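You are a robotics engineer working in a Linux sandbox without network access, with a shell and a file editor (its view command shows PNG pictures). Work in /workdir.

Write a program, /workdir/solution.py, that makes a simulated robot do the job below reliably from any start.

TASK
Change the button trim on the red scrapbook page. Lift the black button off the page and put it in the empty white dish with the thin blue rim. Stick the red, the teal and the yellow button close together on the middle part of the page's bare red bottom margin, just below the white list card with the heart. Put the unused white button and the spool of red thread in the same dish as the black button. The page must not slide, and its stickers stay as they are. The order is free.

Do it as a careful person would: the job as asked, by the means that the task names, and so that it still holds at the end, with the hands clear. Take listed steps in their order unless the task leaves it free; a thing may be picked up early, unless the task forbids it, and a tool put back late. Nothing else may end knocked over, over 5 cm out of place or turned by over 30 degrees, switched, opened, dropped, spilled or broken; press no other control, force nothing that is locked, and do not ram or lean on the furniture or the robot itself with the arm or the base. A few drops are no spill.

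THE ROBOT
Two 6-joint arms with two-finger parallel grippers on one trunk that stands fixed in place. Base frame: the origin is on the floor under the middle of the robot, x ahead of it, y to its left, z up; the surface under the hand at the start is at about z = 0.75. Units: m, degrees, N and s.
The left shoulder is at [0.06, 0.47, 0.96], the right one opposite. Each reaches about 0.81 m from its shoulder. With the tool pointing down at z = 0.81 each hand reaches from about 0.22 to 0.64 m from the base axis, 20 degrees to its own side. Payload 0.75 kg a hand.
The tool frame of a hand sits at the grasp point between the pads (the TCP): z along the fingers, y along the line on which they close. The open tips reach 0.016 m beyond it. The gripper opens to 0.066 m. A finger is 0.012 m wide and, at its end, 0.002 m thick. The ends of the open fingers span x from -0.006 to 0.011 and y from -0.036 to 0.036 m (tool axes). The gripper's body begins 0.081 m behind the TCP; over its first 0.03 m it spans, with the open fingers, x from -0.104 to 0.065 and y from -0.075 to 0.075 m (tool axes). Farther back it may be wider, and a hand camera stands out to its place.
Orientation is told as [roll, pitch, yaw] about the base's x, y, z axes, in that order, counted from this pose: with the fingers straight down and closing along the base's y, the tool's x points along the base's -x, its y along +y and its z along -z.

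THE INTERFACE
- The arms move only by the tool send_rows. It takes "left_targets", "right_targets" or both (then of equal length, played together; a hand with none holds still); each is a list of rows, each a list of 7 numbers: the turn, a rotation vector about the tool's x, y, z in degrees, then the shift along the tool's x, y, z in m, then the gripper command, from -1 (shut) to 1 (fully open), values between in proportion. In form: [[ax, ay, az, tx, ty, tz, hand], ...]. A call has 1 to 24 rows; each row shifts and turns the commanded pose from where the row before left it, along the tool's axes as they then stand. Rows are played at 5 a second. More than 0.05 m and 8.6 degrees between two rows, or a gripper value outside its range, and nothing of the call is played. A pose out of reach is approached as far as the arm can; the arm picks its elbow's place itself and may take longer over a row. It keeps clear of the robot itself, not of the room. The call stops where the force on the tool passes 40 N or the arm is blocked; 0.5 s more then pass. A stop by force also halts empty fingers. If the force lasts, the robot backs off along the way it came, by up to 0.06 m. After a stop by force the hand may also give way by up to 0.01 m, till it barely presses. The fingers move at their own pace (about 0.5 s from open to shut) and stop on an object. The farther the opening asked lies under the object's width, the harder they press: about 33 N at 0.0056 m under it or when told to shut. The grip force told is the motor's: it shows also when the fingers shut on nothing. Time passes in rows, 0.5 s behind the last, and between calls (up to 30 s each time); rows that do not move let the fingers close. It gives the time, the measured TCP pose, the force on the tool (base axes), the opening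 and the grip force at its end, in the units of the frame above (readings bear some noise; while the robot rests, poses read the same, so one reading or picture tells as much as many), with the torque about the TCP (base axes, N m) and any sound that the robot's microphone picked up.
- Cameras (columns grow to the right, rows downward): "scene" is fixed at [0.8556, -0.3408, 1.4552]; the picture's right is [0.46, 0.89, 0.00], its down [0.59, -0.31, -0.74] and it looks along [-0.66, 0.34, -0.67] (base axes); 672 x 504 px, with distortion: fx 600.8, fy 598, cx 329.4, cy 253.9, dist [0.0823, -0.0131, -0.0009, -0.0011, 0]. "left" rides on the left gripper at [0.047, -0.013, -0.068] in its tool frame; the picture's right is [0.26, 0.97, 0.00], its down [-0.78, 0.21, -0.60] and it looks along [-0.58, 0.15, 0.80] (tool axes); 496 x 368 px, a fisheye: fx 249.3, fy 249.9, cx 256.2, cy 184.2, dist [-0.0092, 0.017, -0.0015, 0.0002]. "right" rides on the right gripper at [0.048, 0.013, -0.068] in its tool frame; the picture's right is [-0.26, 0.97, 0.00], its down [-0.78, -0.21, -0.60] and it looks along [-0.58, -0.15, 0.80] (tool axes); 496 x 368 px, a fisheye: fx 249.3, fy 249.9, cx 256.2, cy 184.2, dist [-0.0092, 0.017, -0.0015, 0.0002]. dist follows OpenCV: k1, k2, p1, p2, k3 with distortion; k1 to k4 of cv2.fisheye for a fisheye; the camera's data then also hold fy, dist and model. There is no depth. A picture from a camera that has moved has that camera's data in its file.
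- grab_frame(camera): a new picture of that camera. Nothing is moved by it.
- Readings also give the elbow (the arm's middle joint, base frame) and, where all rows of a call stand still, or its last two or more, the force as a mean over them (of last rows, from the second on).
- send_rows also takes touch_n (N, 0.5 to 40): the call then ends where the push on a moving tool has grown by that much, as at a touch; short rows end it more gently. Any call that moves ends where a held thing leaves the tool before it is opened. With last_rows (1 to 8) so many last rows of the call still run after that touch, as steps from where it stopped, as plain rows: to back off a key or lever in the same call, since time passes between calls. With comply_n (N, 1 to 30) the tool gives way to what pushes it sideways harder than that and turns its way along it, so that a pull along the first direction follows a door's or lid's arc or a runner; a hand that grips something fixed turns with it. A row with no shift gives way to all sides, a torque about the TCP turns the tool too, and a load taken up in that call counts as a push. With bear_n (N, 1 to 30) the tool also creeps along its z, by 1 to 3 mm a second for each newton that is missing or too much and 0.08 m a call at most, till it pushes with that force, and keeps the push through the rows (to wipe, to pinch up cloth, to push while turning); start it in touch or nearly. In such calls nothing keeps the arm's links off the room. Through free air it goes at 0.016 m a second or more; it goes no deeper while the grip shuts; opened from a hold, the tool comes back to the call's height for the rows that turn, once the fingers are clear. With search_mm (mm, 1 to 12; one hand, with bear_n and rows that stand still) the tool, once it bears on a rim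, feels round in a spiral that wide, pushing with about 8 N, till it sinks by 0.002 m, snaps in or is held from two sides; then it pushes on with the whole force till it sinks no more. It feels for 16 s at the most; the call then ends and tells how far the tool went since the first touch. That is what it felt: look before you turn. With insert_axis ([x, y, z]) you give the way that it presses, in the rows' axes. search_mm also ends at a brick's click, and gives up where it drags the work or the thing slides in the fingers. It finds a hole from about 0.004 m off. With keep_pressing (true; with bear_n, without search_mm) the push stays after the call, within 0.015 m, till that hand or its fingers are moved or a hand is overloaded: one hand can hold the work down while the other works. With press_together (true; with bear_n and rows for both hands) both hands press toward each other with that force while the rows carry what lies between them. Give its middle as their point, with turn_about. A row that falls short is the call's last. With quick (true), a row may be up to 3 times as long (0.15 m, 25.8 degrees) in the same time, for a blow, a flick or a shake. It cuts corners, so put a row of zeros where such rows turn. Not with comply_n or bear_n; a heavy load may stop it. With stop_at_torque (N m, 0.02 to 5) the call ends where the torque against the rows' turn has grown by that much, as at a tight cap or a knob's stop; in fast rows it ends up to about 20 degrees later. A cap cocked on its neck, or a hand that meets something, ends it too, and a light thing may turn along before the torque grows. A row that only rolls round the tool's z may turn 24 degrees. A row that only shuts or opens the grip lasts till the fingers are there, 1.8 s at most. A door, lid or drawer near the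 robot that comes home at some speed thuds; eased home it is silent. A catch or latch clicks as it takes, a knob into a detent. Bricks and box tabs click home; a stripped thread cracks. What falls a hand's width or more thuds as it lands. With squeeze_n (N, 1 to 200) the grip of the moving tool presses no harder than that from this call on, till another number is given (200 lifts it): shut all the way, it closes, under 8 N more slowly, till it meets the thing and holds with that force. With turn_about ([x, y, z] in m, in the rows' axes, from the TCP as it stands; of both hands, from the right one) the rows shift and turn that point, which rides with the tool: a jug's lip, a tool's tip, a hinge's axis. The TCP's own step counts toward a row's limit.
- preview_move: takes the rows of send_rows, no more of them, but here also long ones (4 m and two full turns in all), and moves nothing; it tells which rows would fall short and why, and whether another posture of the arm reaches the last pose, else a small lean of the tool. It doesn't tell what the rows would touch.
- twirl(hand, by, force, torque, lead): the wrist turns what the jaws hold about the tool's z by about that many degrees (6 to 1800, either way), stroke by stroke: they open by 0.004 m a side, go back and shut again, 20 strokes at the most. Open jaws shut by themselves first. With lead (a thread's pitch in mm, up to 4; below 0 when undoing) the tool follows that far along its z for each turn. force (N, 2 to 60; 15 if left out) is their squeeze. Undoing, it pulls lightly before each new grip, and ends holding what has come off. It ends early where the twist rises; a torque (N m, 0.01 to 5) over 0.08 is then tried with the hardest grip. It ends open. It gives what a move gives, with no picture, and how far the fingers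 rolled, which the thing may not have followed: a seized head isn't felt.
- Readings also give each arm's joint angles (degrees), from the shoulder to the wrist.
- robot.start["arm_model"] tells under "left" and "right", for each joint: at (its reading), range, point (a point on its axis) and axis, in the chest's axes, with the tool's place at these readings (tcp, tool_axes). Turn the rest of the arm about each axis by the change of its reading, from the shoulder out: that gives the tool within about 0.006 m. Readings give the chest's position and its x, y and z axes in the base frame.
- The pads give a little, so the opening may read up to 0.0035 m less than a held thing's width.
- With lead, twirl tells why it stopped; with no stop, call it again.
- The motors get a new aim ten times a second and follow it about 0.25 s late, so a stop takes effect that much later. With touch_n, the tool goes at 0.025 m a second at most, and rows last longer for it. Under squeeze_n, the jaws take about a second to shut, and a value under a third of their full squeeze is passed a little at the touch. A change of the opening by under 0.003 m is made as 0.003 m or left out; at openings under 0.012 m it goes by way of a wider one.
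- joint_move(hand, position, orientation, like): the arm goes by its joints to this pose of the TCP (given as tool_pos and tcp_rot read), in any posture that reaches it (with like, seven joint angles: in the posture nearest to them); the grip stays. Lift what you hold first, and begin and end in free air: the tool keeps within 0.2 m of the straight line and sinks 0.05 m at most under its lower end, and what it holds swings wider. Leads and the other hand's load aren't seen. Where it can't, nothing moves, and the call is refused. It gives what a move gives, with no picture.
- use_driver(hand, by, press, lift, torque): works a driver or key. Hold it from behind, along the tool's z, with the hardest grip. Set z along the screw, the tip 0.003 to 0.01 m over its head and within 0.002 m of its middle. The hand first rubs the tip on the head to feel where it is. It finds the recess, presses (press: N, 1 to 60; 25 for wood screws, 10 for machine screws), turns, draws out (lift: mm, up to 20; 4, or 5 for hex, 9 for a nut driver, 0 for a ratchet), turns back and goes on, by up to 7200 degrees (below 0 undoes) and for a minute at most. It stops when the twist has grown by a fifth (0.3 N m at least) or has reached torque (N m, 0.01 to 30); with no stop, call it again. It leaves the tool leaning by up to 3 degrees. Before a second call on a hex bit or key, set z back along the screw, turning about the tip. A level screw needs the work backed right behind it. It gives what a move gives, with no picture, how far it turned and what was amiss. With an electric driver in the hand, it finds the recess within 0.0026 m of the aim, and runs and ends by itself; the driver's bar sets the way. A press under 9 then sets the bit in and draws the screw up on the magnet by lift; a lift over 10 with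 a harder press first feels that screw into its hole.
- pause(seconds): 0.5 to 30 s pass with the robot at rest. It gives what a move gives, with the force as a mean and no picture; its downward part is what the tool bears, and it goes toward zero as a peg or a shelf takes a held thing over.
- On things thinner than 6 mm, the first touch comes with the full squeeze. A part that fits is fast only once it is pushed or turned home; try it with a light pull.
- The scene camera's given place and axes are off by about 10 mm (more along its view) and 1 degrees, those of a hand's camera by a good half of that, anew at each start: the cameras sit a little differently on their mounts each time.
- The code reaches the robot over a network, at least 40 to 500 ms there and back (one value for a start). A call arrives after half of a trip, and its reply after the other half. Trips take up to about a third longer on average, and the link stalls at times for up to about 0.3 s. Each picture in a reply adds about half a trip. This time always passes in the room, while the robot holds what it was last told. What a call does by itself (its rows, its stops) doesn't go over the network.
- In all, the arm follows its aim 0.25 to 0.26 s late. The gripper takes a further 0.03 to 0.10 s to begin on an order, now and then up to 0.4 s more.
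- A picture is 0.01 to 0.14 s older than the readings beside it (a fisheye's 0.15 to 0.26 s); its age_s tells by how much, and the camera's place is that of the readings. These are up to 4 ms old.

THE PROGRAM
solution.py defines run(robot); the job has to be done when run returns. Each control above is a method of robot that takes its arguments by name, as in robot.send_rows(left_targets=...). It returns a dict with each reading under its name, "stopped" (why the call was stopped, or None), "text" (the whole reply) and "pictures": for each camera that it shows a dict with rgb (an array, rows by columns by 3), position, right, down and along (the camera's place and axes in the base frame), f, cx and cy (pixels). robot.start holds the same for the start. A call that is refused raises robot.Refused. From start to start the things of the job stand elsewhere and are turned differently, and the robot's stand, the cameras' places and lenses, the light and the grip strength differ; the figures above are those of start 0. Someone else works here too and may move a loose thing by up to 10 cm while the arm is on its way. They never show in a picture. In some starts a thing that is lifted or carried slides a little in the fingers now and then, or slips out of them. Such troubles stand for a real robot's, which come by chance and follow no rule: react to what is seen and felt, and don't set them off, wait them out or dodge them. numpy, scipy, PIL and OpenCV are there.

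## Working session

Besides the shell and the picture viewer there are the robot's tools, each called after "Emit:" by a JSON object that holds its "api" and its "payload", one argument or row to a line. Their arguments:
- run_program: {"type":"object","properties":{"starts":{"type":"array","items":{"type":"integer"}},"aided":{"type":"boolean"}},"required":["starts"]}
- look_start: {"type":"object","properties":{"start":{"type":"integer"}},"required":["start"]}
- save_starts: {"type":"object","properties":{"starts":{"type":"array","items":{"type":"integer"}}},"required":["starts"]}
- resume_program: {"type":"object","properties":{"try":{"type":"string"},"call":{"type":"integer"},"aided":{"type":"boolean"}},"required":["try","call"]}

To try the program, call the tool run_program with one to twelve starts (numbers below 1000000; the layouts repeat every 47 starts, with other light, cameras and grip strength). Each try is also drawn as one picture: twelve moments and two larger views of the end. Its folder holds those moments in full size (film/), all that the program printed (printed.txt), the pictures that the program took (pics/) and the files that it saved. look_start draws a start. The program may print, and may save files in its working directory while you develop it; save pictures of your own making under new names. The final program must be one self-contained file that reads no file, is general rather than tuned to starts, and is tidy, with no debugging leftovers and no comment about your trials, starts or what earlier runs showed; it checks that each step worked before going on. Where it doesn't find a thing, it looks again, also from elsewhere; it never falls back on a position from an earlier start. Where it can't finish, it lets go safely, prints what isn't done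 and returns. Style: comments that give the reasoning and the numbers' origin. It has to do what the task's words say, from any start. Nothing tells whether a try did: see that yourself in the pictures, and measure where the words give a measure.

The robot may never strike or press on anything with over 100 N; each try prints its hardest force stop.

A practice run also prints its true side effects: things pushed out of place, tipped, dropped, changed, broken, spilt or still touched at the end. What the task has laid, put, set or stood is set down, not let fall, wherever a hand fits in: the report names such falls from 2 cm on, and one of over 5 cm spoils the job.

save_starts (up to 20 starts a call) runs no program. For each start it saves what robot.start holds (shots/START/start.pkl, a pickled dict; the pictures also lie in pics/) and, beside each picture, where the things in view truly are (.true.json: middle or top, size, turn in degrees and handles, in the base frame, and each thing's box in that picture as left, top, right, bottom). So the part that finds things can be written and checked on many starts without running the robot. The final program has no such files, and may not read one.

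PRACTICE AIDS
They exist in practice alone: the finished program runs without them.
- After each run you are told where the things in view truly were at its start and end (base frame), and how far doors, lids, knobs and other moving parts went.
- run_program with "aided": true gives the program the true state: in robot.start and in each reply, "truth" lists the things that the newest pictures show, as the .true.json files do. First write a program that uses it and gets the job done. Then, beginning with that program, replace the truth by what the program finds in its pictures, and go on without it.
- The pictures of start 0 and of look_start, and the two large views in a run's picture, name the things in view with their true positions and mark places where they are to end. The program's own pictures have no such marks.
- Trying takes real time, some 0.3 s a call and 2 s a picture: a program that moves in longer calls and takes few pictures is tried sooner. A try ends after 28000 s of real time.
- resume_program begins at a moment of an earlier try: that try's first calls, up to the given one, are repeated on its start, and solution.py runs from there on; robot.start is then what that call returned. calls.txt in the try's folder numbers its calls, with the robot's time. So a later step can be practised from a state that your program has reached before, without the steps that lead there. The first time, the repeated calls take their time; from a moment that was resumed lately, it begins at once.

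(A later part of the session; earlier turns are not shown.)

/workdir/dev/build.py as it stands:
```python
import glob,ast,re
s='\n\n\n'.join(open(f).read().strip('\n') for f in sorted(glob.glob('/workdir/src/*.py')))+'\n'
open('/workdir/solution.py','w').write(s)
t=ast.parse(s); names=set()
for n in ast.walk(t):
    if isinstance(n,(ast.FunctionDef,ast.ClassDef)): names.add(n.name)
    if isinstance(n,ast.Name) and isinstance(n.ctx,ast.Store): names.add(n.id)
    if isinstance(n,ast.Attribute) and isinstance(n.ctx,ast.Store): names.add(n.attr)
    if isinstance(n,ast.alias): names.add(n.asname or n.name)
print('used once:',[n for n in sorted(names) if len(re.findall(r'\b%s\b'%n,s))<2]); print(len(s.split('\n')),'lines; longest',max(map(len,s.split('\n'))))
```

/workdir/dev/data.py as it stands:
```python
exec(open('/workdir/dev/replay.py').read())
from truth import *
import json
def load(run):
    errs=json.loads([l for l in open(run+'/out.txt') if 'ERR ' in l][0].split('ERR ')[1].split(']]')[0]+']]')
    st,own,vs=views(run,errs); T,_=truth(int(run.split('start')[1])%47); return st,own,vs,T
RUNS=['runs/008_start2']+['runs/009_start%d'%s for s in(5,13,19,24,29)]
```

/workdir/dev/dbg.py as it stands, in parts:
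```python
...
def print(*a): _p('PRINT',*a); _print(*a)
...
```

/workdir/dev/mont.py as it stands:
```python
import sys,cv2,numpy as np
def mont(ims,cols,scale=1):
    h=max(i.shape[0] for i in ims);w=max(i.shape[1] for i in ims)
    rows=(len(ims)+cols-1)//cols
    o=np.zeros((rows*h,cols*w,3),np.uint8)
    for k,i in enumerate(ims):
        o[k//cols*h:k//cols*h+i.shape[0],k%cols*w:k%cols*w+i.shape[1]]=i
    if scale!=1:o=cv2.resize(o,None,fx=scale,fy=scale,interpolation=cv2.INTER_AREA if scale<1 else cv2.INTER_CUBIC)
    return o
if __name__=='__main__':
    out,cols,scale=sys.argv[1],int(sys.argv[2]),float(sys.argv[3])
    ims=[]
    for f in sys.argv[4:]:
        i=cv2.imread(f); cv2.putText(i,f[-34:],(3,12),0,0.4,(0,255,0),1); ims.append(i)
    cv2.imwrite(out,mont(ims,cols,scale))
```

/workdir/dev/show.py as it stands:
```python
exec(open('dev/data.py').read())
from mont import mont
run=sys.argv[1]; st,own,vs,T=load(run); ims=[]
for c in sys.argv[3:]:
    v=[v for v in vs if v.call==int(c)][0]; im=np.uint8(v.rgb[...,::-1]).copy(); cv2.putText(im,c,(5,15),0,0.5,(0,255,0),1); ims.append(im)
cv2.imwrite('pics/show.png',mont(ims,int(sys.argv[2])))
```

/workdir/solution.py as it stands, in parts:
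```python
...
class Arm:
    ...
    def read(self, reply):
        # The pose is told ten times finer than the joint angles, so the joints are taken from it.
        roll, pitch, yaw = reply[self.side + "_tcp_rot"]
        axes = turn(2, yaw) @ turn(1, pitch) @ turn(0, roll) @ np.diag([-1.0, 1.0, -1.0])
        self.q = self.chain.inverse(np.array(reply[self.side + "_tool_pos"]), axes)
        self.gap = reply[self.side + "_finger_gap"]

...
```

Emit:
{"api": "resume_program", "payload": {
  "try": "038_start171",
  "call": 321
}}

```text
start 171: the program ran to its end; ended at 1505 s after 359 calls; force stops 0; side effects: none; picture: runs/044_start171/film.png
truly, at the start (base frame, m): self-adhesive button middle [0.571, 0.125, 0.754], turned -70.0 degrees; bead dish middle [0.391, 0.065, 0.762], turned -120.0 degrees; self-adhesive button middle [0.226, 0.318, 0.753], turned -103.0 degrees; page bottom margin top [0.518, 0.105, 0.75], turned -95.0 degrees; self-adhesive button middle [0.307, 0.296, 0.753], turned 178.0 degrees; self-adhesive button middle [0.39, -0.058, 0.753], turned 177.0 degrees; self-adhesive button middle [0.379, -0.143, 0.753], turned -116.0 degrees; thread spool middle [0.253, -0.166, 0.771], turned -143.0 degrees; short piece of twine middle [0.591, 0.137, 0.753]; film strip paper middle [0.543, 0.39, 0.75], its own corners [[0.516, 0.398, 0.75], [0.527, 0.366, 0.75], [0.57, 0.381, 0.75], [0.56, 0.414, 0.75]], 100% lying open; paper camera middle [0.543, 0.412, 0.752], its own corners [[0.525, 0.434, 0.752], [0.514, 0.408, 0.752], [0.561, 0.39, 0.752], [0.572, 0.415, 0.753]], 100% lying open; black paper offcut middle [0.516, 0.436, 0.75], its own corners [[0.475, 0.443, 0.75], [0.508, 0.401, 0.75], [0.554, 0.425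, 0.75], [0.526, 0.477, 0.75]], 100% lying open; heart sticker middle [0.603, 0.1, 0.752], turned -90.0 degrees; ticket booth sticker middle [0.633, -0.031, 0.756], turned -90.0 degrees; paper pennant middle [0.546, 0.417, 0.752], its own corners [[0.533, 0.417, 0.752], [0.533, 0.415, 0.752], [0.563, 0.405, 0.753], [0.554, 0.431, 0.752]], 100% lying open; long piece of twine middle [0.628, 0.02, 0.755]
truly, at the end (base frame, m): self-adhesive button middle [0.381, 0.065, 0.76], turned -168.0 degrees; bead dish middle [0.4, 0.059, 0.762], turned -118.0 degrees; self-adhesive button middle [0.521, 0.138, 0.753], turned -61.0 degrees; page bottom margin top [0.518, 0.106, 0.75], turned -95.0 degrees; self-adhesive button middle [0.517, 0.078, 0.753], turned -145.0 degrees; self-adhesive button middle [0.522, 0.107, 0.753], turned 68.0 degrees; self-adhesive button middle [0.411, 0.05, 0.761], turned 3.0 degrees; thread spool middle [0.403, 0.057, 0.772], turned 150.0 degrees; paper camera middle [0.543, 0.412, 0.752], its own corners [[0.525, 0.434, 0.752], [0.514, 0.408, 0.752], [0.561, 0.39, 0.752], [0.572, 0.415, 0.753]], 100% lying open; paper clock face middle [0.545, 0.416, 0.751], its own corners [[0.531, 0.43, 0.751], [0.531, 0.401, 0.751], [0.56, 0.402, 0.752], [0.56, 0.431, 0.752]], 100% lying open; film strip paper middle [0.543, 0.39, 0.75], its own corners [[0.516, 0.398, 0.75], [0.527, 0.366, 0.75], [0.57, 0.381, 0.75], [0.56, 0.414, 0.75]], 100% lying open; paper pennant middle [0.546, 0.417, 0.752], its own corners [[0.533, 0.417, 0.752], [0.533, 0.415, 0.752], [0.563, 0.405, 0.753], [0.554, 0.431, 0.752]], 100% lying open; card strip middle [0.53, -0.515, 0.75], turned -93.0 degrees; sheet of clear wrapping film middle [0.567, 0.456, 0.751], its own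 corners [[0.518, 0.533, 0.75], [0.498, 0.394, 0.75], [0.616, 0.375, 0.752], [0.634, 0.52, 0.753]], 100% lying open; backing card middle [0.569, 0.452, 0.752], its own corners [[0.522, 0.523, 0.751], [0.508, 0.396, 0.751], [0.614, 0.38, 0.753], [0.631, 0.511, 0.754]], 100% lying open; round paper tag middle [0.577, 0.429, 0.753], its own corners [[0.557, 0.448, 0.752], [0.557, 0.408, 0.753], [0.597, 0.41, 0.754], [0.597, 0.451, 0.753]], 100% lying open
the white button does not show where it was set down
the spool does not show where it was set down
The job is done.
```

```bash
cd /workdir; r=$(ls -d runs/044*); echo $r; grep -v -E "locate|centre" $r/out.txt | cut -c1-170
```

```text
runs/044_start171
  33   676 ERR [[0.973, 0.29, 0.703, -1.338, 0.561, 0.683, -1.43, -1.797, -5.567, 0.481, 0.517, -0.249], [-0.561, 0.087, 0.541, 3.114, -1.544, -1.3, 0.302, 7.453, 0.576, 
  33   676   page 0.77 [645.7  88.3] 265.6
  77   815   aim miss 1.4 h 15.6 q [-64.  37.  74.  32.  32. 120.]
  81   822   sink -1.1 tip [371.9  -2.9 762.9]
  89   848 PUSHED 75 left [11.5 23.1] total [11.5 23.1]
  91   855   aim miss 0.5 h 17.6 q [-31.  46.  90. -39.  34. -91.]
  96   864   sink -2.1 tip [434.3 159.9 761.9]
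 101   875 PUSHED -116 left [-10.1 -19.4] total [1.4 3.7]
 109   893   aim miss 1.6 h 17.7 q [ -37.   39.   75.  -31.   34. -114.]
 112   899   sink 0.1 tip [465.   91.1 764.1]
 118   911 PUSHED 195 left [-23.1  -7.5] total [-21.8  -3.7]
 121   926   aim miss 1.5 h 26.6 q [ 61.  37.  69.  24.  39. 120.]
 125   934   sink 0.1 tip [294.1  52.3 764.1]
 131   953 PUSHED 10 left [19.6  3.2] total [-2.1 -0.5]
 139   972   aim miss 2.1 h 20.6 q [-41.  42.  81. -29.  59. -58.]
 143   982   sink -0.2 tip [337.7 119.8 763.8]
 148   994 PUSHED 315 left [ 18.7 -20.7] total [ 16.5 -21.2]
 151  1010   aim miss 1.2 h 22.1 q [ 44.  31.  59.  23.  43. 125.]
 155  1018   sink -0.2 tip [452.6 -10.6 763.8]
 162  1037 PUSHED 128 left [-12.4  14.7] total [ 4.2 -6.5]
 164  1040 PLAN white button right tilt 32 relay None
 171  1060   aim miss 0.7 h 9.9 q [43. 21. 46. 32. 61. 91.]
 175  1067   sink -2.6 tip [424.3   1.8 749.9]
 177  1069   grip 0.0 -> 28.7 tip [424.6   2.  750.1]
 180  1073 TOOK white button hold [0.7 0.  0.5]
 188  1085   aim miss 0.6 h 7.5 q [ 50.  27.  56.  28.  40. 123.]
 192  1091   sink -0.8 tip [410.5  51.7 765.2]
 193  1094   grip 36.3 -> 36.0 tip [410.6  51.9 765.3]
 196  1097 PRINT the white button does not show where it was set down
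 246  1211   aim miss 0.7 h 19.2 q [-38.  50.  96. -41.  34. -84.]
 251  1220   sink -0.5 tip [364.9 132.9 763.5]
 256  1230 PUSHED -65 left [  9.5 -23.7] total [ 13.7 -30.2]
 259  1245   aim miss 1.7 h 33.2 q [ 44.  36.  66.  25.  41. 121.]
 262  1254   sink -5.3 tip [436.5 -28.1 758.7]
 268  1273 PUSHED 114 left [-9.3 19.8] total [  4.4 -10.4]
 270  1276 PLAN white button right tilt 32 relay None
 277  1296   aim miss 0.2 h 13.2 q [42. 28. 58. 35. 49. 97.]
 279  1300   sink 0.1 tip [432.2 -10.  752.6]
 281  1303   grip 0.0 -> 26.4 tip [432.1  -9.2 752.8]
 284  1307 TOOK white button hold [-2.5 -0.   1.8]
 292  1330   aim miss 0.9 h 7.7 q [  60.   30.   60.  -27.   35. -137.]
 299  1340   sink 0.1 tip [413.7  44.5 768.9]
 300  1342   grip 36.3 -> 36.3 tip [413.3  43.9 768.8]
 303  1346 PUT white button at [413.   43.7] uv [  62.2 -228.6] dish [ 15.7 -18.9]
 303  1346 PLAN spool right tilt 32 relay None
 310  1369   aim miss 0.3 h 17.8 q [ 44.  61. 119.  59.  31.  59.]
 314  1378   sink -0.1 tip [ 249.2 -160.4  767.9]
 316  1381   grip 0.0 -> 23.1 tip [ 249.4 -160.5  767.9]
 318  1384 TOOK spool hold [-12.5  -0.5  13.5]
 335  1446   aim miss 0.8 h 25.8 q [  61.   29.   55.  -17.   32. -155.]
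 342  1459   sink 2.0 tip [409.9  81.6 777.7]
 343  1461   grip 42.0 -> 42.2 tip [409.7  81.6 777.7]
 348  1468 PRINT the spool does not show where it was set down
 359  1505 PRINT The job is done.
 359  1505 END cpu 90
```

```bash
cd /workdir; awk '$1>=176 && $1<=200 || $1>=318' runs/044_start171/out.txt | cut -c1-120 | head -90; python3 dev/show.py runs/044_start171 4 $(python3 - <<'E'
import pickle
st,log=pickle.load(open('runs/044_start171/log.pkl','rb'))
c=[i+1 for i,(n,k,r) in enumerate(log) if n=='grab_frame' and k['camera']!='scene' and (175<i<199 or 268<i<272 or 318<i<352)]
print(*c[:16])
E
)
```

```text
 176  1067   centre white button d[0.2 0. ]
 177  1069   grip 0.0 -> 28.7 tip [424.6   2.  750.1]
 180  1073 TOOK white button hold [0.7 0.  0.5]
 182  1076   locate dish [393.2  66.5] 0.95 n1
 182  1076   locate dish [394.2  65.5] 0.95 n1
 184  1080   locate dish [393.2  66.5] 0.86 n1
 184  1080   centre white button d[0.6 0. ]
 188  1085   aim miss 0.6 h 7.5 q [ 50.  27.  56.  28.  40. 123.]
 192  1091   sink -0.8 tip [410.5  51.7 765.2]
 193  1094   grip 36.3 -> 36.0 tip [410.6  51.9 765.3]
 196  1097   locate dish [396.2  65.5] 0.80 n1
 196  1097   locate white button [423.   55.4] 0.18 n1
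 196  1097   centre white button dNone
 196  1097 PRINT the white button does not show where it was set down
 200  1104   locate white button [445.   71.4] 0.45 n1
 200  1104   centre white button dNone
 200  1104   locate white button [445.   71.4] 0.45 n1
 200  1104   centre white button dNone
 318  1384 TOOK spool hold [-12.5  -0.5  13.5]
 322  1400   locate dish [396.4  61.6] 0.31 n1
 322  1400   locate dish [396.4  61.6] 0.31 n1
 327  1421   locate dish [396.4  61.6] 0.67 n1
 332  1442   locate dish [397.4  62.6] 0.30 n1
 332  1442   locate dish [397.4  62.6] 0.30 n1
 334  1444   locate dish [397.4  62.6] 0.21 n1
 334  1444   centre spool d[-1.2 -3.2]
 335  1446   aim miss 0.8 h 25.8 q [  61.   29.   55.  -17.   32. -155.]
 342  1459   sink 2.0 tip [409.9  81.6 777.7]
 343  1461   grip 42.0 -> 42.2 tip [409.7  81.6 777.7]
 348  1468   locate dish [399.4  62.6] 0.94 n1
 348  1468   locate spool [384.4  44.7] 0.47 n1
 348  1468   locate spool [384.4  44.7] 0.47 n1
 348  1468   centre spool dNone
 348  1468 PRINT the spool does not show where it was set down
 354  1493   locate spool [394.4  42.7] 0.78 n1
 354  1493   centre spool dNone
 354  1493   centre spool dNone
 354  1493   locate spool [398.4  58.7] 0.74 n1
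 356  1496   locate dish [396.4  63.6] 0.91 n1
 356  1496   locate spool [396.9  62.2] 0.75 n1
 356  1496   locate red button [481. 105.] 0.00 n1
 356  1496   centre red button dNone
 358  1500   locate red button [519. 143.] 0.71 n1
 358  1500   centre red button d[-0.3 -0.3]
 358  1500   locate teal button [515.  83.] 0.71 n1
 358  1500   centre teal button d[0.3 0.5]
 358  1500   locate yellow button [520. 112.] 0.71 n1
 358  1500   centre yellow button d[0. 0.]
 359  1505 PRINT The job is done.
 359  1505 END cpu 90Traceback (most recent call last):
  File "/workdir/dev/show.py", line 3, in <module>
    run=sys.argv[1]; st,own,vs,T=load(run); ims=[]
                                 ~~~~^^^^^
  File "<string>", line 6, in load
  File "<string>", line 8, in views
  File "<string>", line 249, in __init__
KeyError: 'left'
```

View /workdir/pics/show.png

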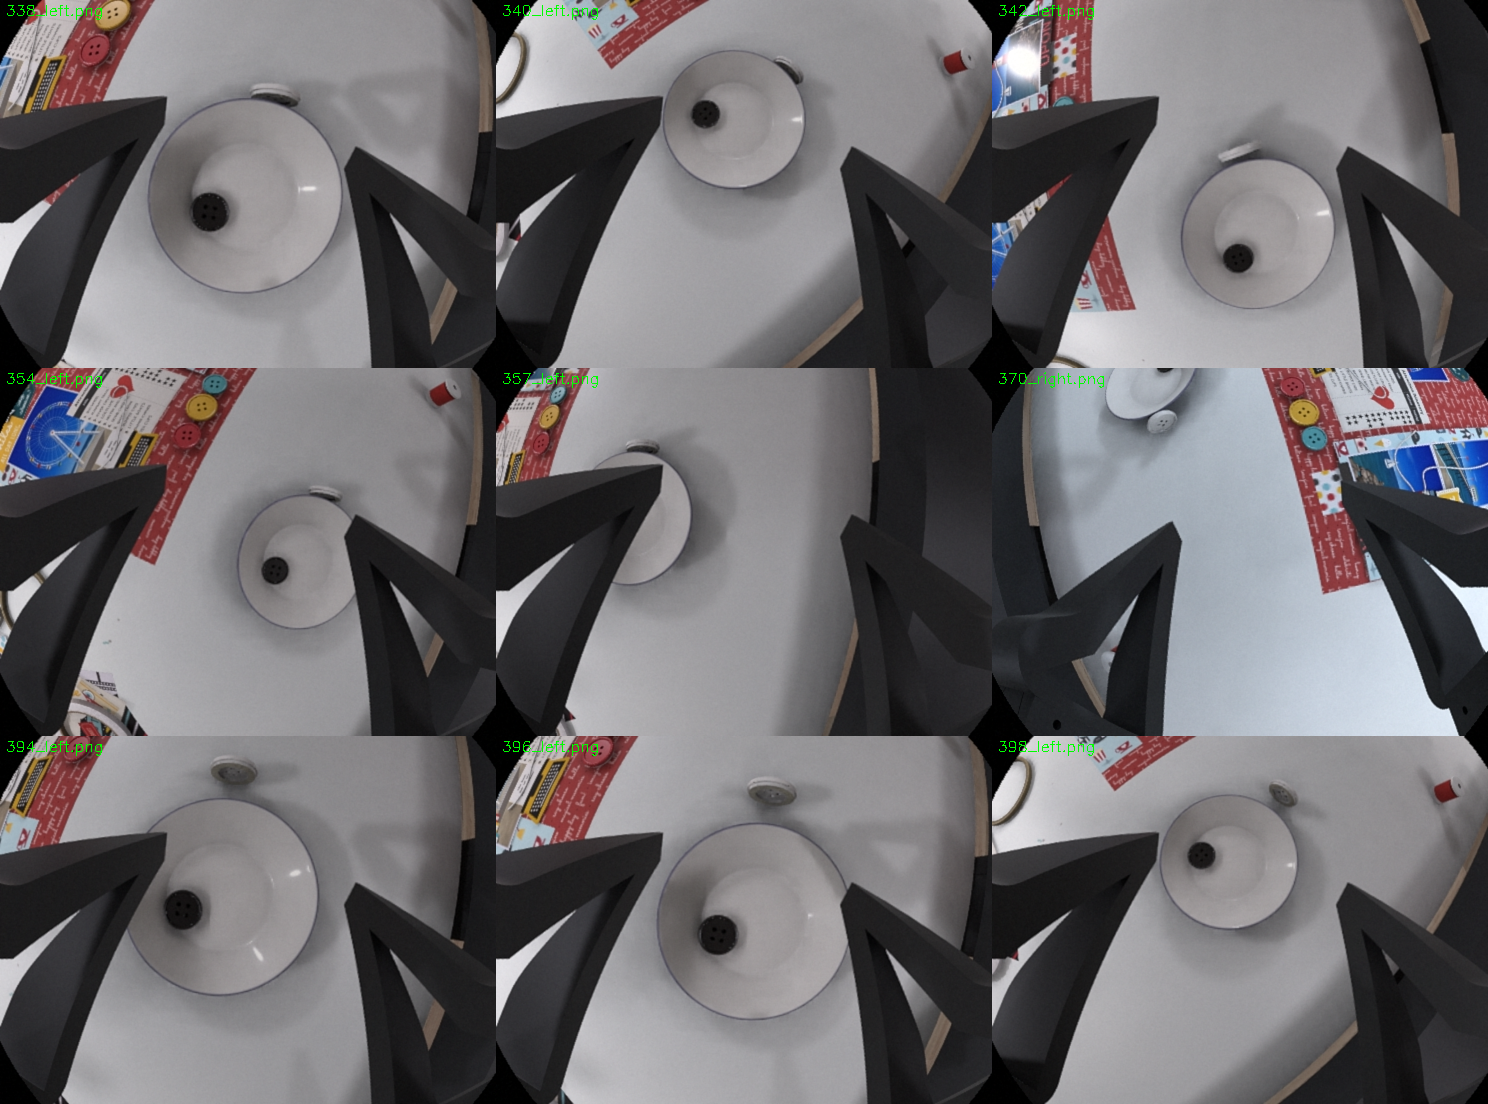

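```bash
cd /workdir; cat > dev/showl.py <<'E'
import sys,pickle,cv2,numpy as np
sys.path.insert(0,'dev')
from mont import mont
st,log=pickle.load(open(sys.argv[1]+'/log.pkl','rb')); ims=[]
for c in sys.argv[3:]:
    n,k,r=log[int(c)-1]; im=cv2.resize(np.uint8(r['pictures'][k['camera']]['rgb'])[...,::-1],(496,368)); cv2.putText(im,c,(5,15),0,0.5,(0,255,0),1); ims.append(im)
cv2.imwrite('pics/show.png',mont(ims,int(sys.argv[2])))
E
python3 dev/showl.py runs/044_start171 3 176 184 196 200 270 280 322 334 348
```

```text
(no output)
```

View /workdir/pics/show.png

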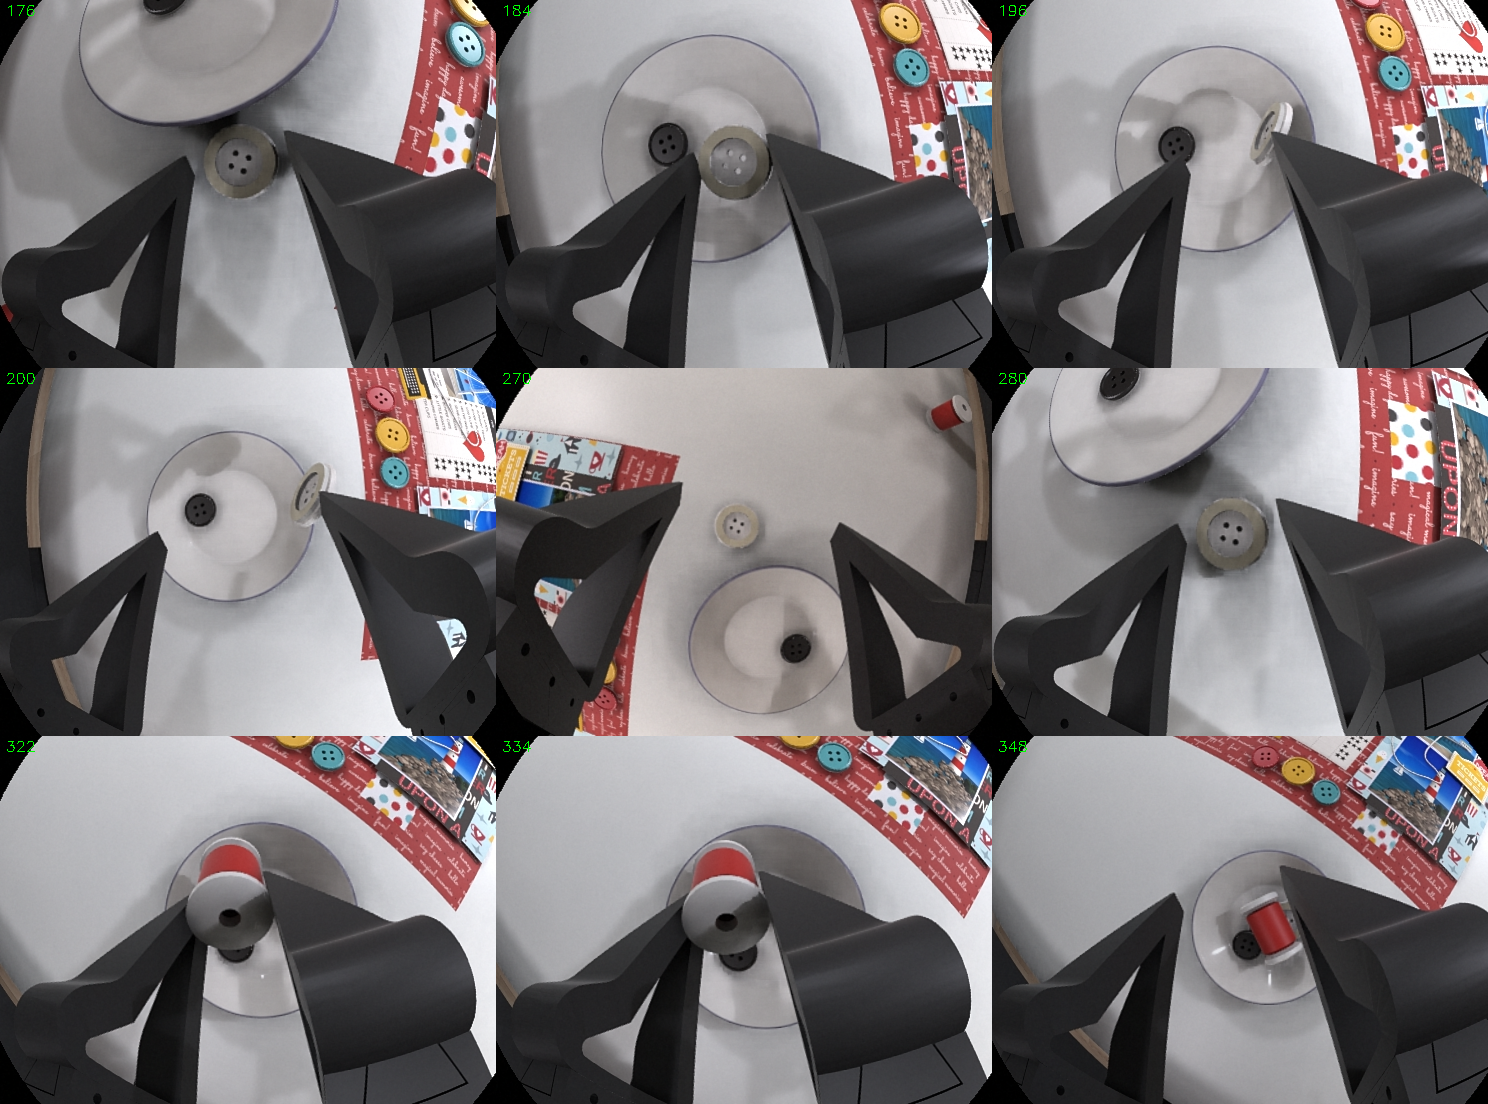

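```bash
cd /workdir; python3 dev/build.py; cp solution.py final_candidate2.py; diff final_candidate1.py solution.py; python3 -c "
import random; random.seed(20261226); s=[random.randrange(1000,1000000) for _ in range(10)]; print(s,[x%47 for x in s])"
```

```text
used once: []
1671 lines; longest 120
1299c1299
<         self.pressed, self.mishaps, self.dish_pushed = set(), [], np.zeros(2)
---
>         self.pressed, self.mishaps, self.taken_at, self.dish_pushed = set(), [], {}, np.zeros(2)
1425c1425
<         arm.load, thing.seen = thing, False
---
>         arm.load, thing.seen, self.taken_at[thing] = thing, False, thing.xy
1526,1527c1526,1527
<     def push_dish(self, thing):
<         """Push the dish's rim with the shut fingers, 25 mm away from a thing; in all it must stay within 5 cm."""
---
>     def push_dish(self, thing, direction):
>         """Push the dish by 25 mm with the shut fingers, to get at a thing; in all it must stay within 5 cm."""
1530c1530
<             way = bearing(dish.xy - thing.xy) + aside
---
>             way = direction + aside
1532c1532
<             if (apart(self.dish_pushed, -shift) > 0.04 or self.page.covers(goal, dish.radius - 0.01)
---
>             if (apart(self.dish_pushed, -shift) > 0.038 or self.page.covers(goal, dish.radius - 0.01)
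1544c1544
<             raise Trouble(f"there is no room to push the dish off the {thing.name}")
---
>             raise Trouble(f"there is no room to push the dish clear of the {thing.name}")
1549c1549
<         self.dish_pushed += shift
---
>         thing.seen, unpushed = False, dish.xy - self.dish_pushed
1551,1555c1551,1557
<         # The first 15 mm of the stroke are free; afterwards the fingers come back from under the rim.
<         arm.follow([arm.joints(tip + at(part * shift, 0.0), axes) for part in (0.4, 0.8, 1.2, 1.6, 1.0)], step=0.004)
<         arm.rise(0.04)
<         thing.seen = False
<         self.search(dish)
---
>         try:
>             # The first 15 mm of the stroke are free; afterwards the fingers come back from under the rim.
>             arm.follow([arm.joints(tip + at(part * shift, 0), axes) for part in (0.4, 0.8, 1.2, 1.6, 1)], step=0.004)
>             arm.rise(0.04)
>             self.search(dish)
>         finally:
>             self.dish_pushed = dish.xy - unpushed
1592c1594,1598
<         """Search for a thing. One that was lost near the dish may lean on the rim, unseen till the dish is moved."""
---
>         """Search for a thing; if it was lost on a carry and is nowhere to be seen, rock the dish.
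> 
>         A button that falls on the rim may stand on edge against it, mostly on the side that the hand came from.
>         Pushed that way and back, the dish tips it over and leaves it clear. Three ways take in the whole rim.
>         """
1596,1597c1602
<             near_dish = thing.xy is not None and self.dish.xy is not None and apart(thing.xy, self.dish.xy) < NEARBY
<             if self.dish_pushed.any() or not near_dish:
---
>             if thing not in self.taken_at or self.dish.xy is None:
1599,1601c1604,1613
<             with contextlib.suppress(Trouble):
<                 self.push_dish(thing)
<             self.search(thing)
---
>             for way in bearing(self.taken_at.pop(thing) - self.dish.xy) + np.array([0, 120, 240]):
>                 try:
>                     self.push_dish(thing, way)
>                     self.push_dish(thing, bearing(-self.dish_pushed))
>                 except Trouble as trouble:
>                     print(trouble)
>                     self.let_go(self.active)
>                 if self.examine(thing, self.dish.xy + 0.08 * unit(way)):
>                     return
>             raise
1614c1626
<                     self.push_dish(thing)
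---
>                     self.push_dish(thing, bearing(self.dish.xy - thing.xy))
[168850, 683169, 740718, 893491, 816745, 846104, 116115, 452259, 315222, 840185] [26, 24, 45, 21, 26, 10, 25, 25, 40, 13]
```

```bash
cd /workdir && cmp solution.py final_candidate2.py && echo same && wc -l solution.py && python3 -c "import ast;ast.parse(open('solution.py').read());print('ok')" && ls runs | tail -5
```

```text
same
1670 solution.py
ok
042_start44
042_start45
042_start46
043_start43
044_start171
```

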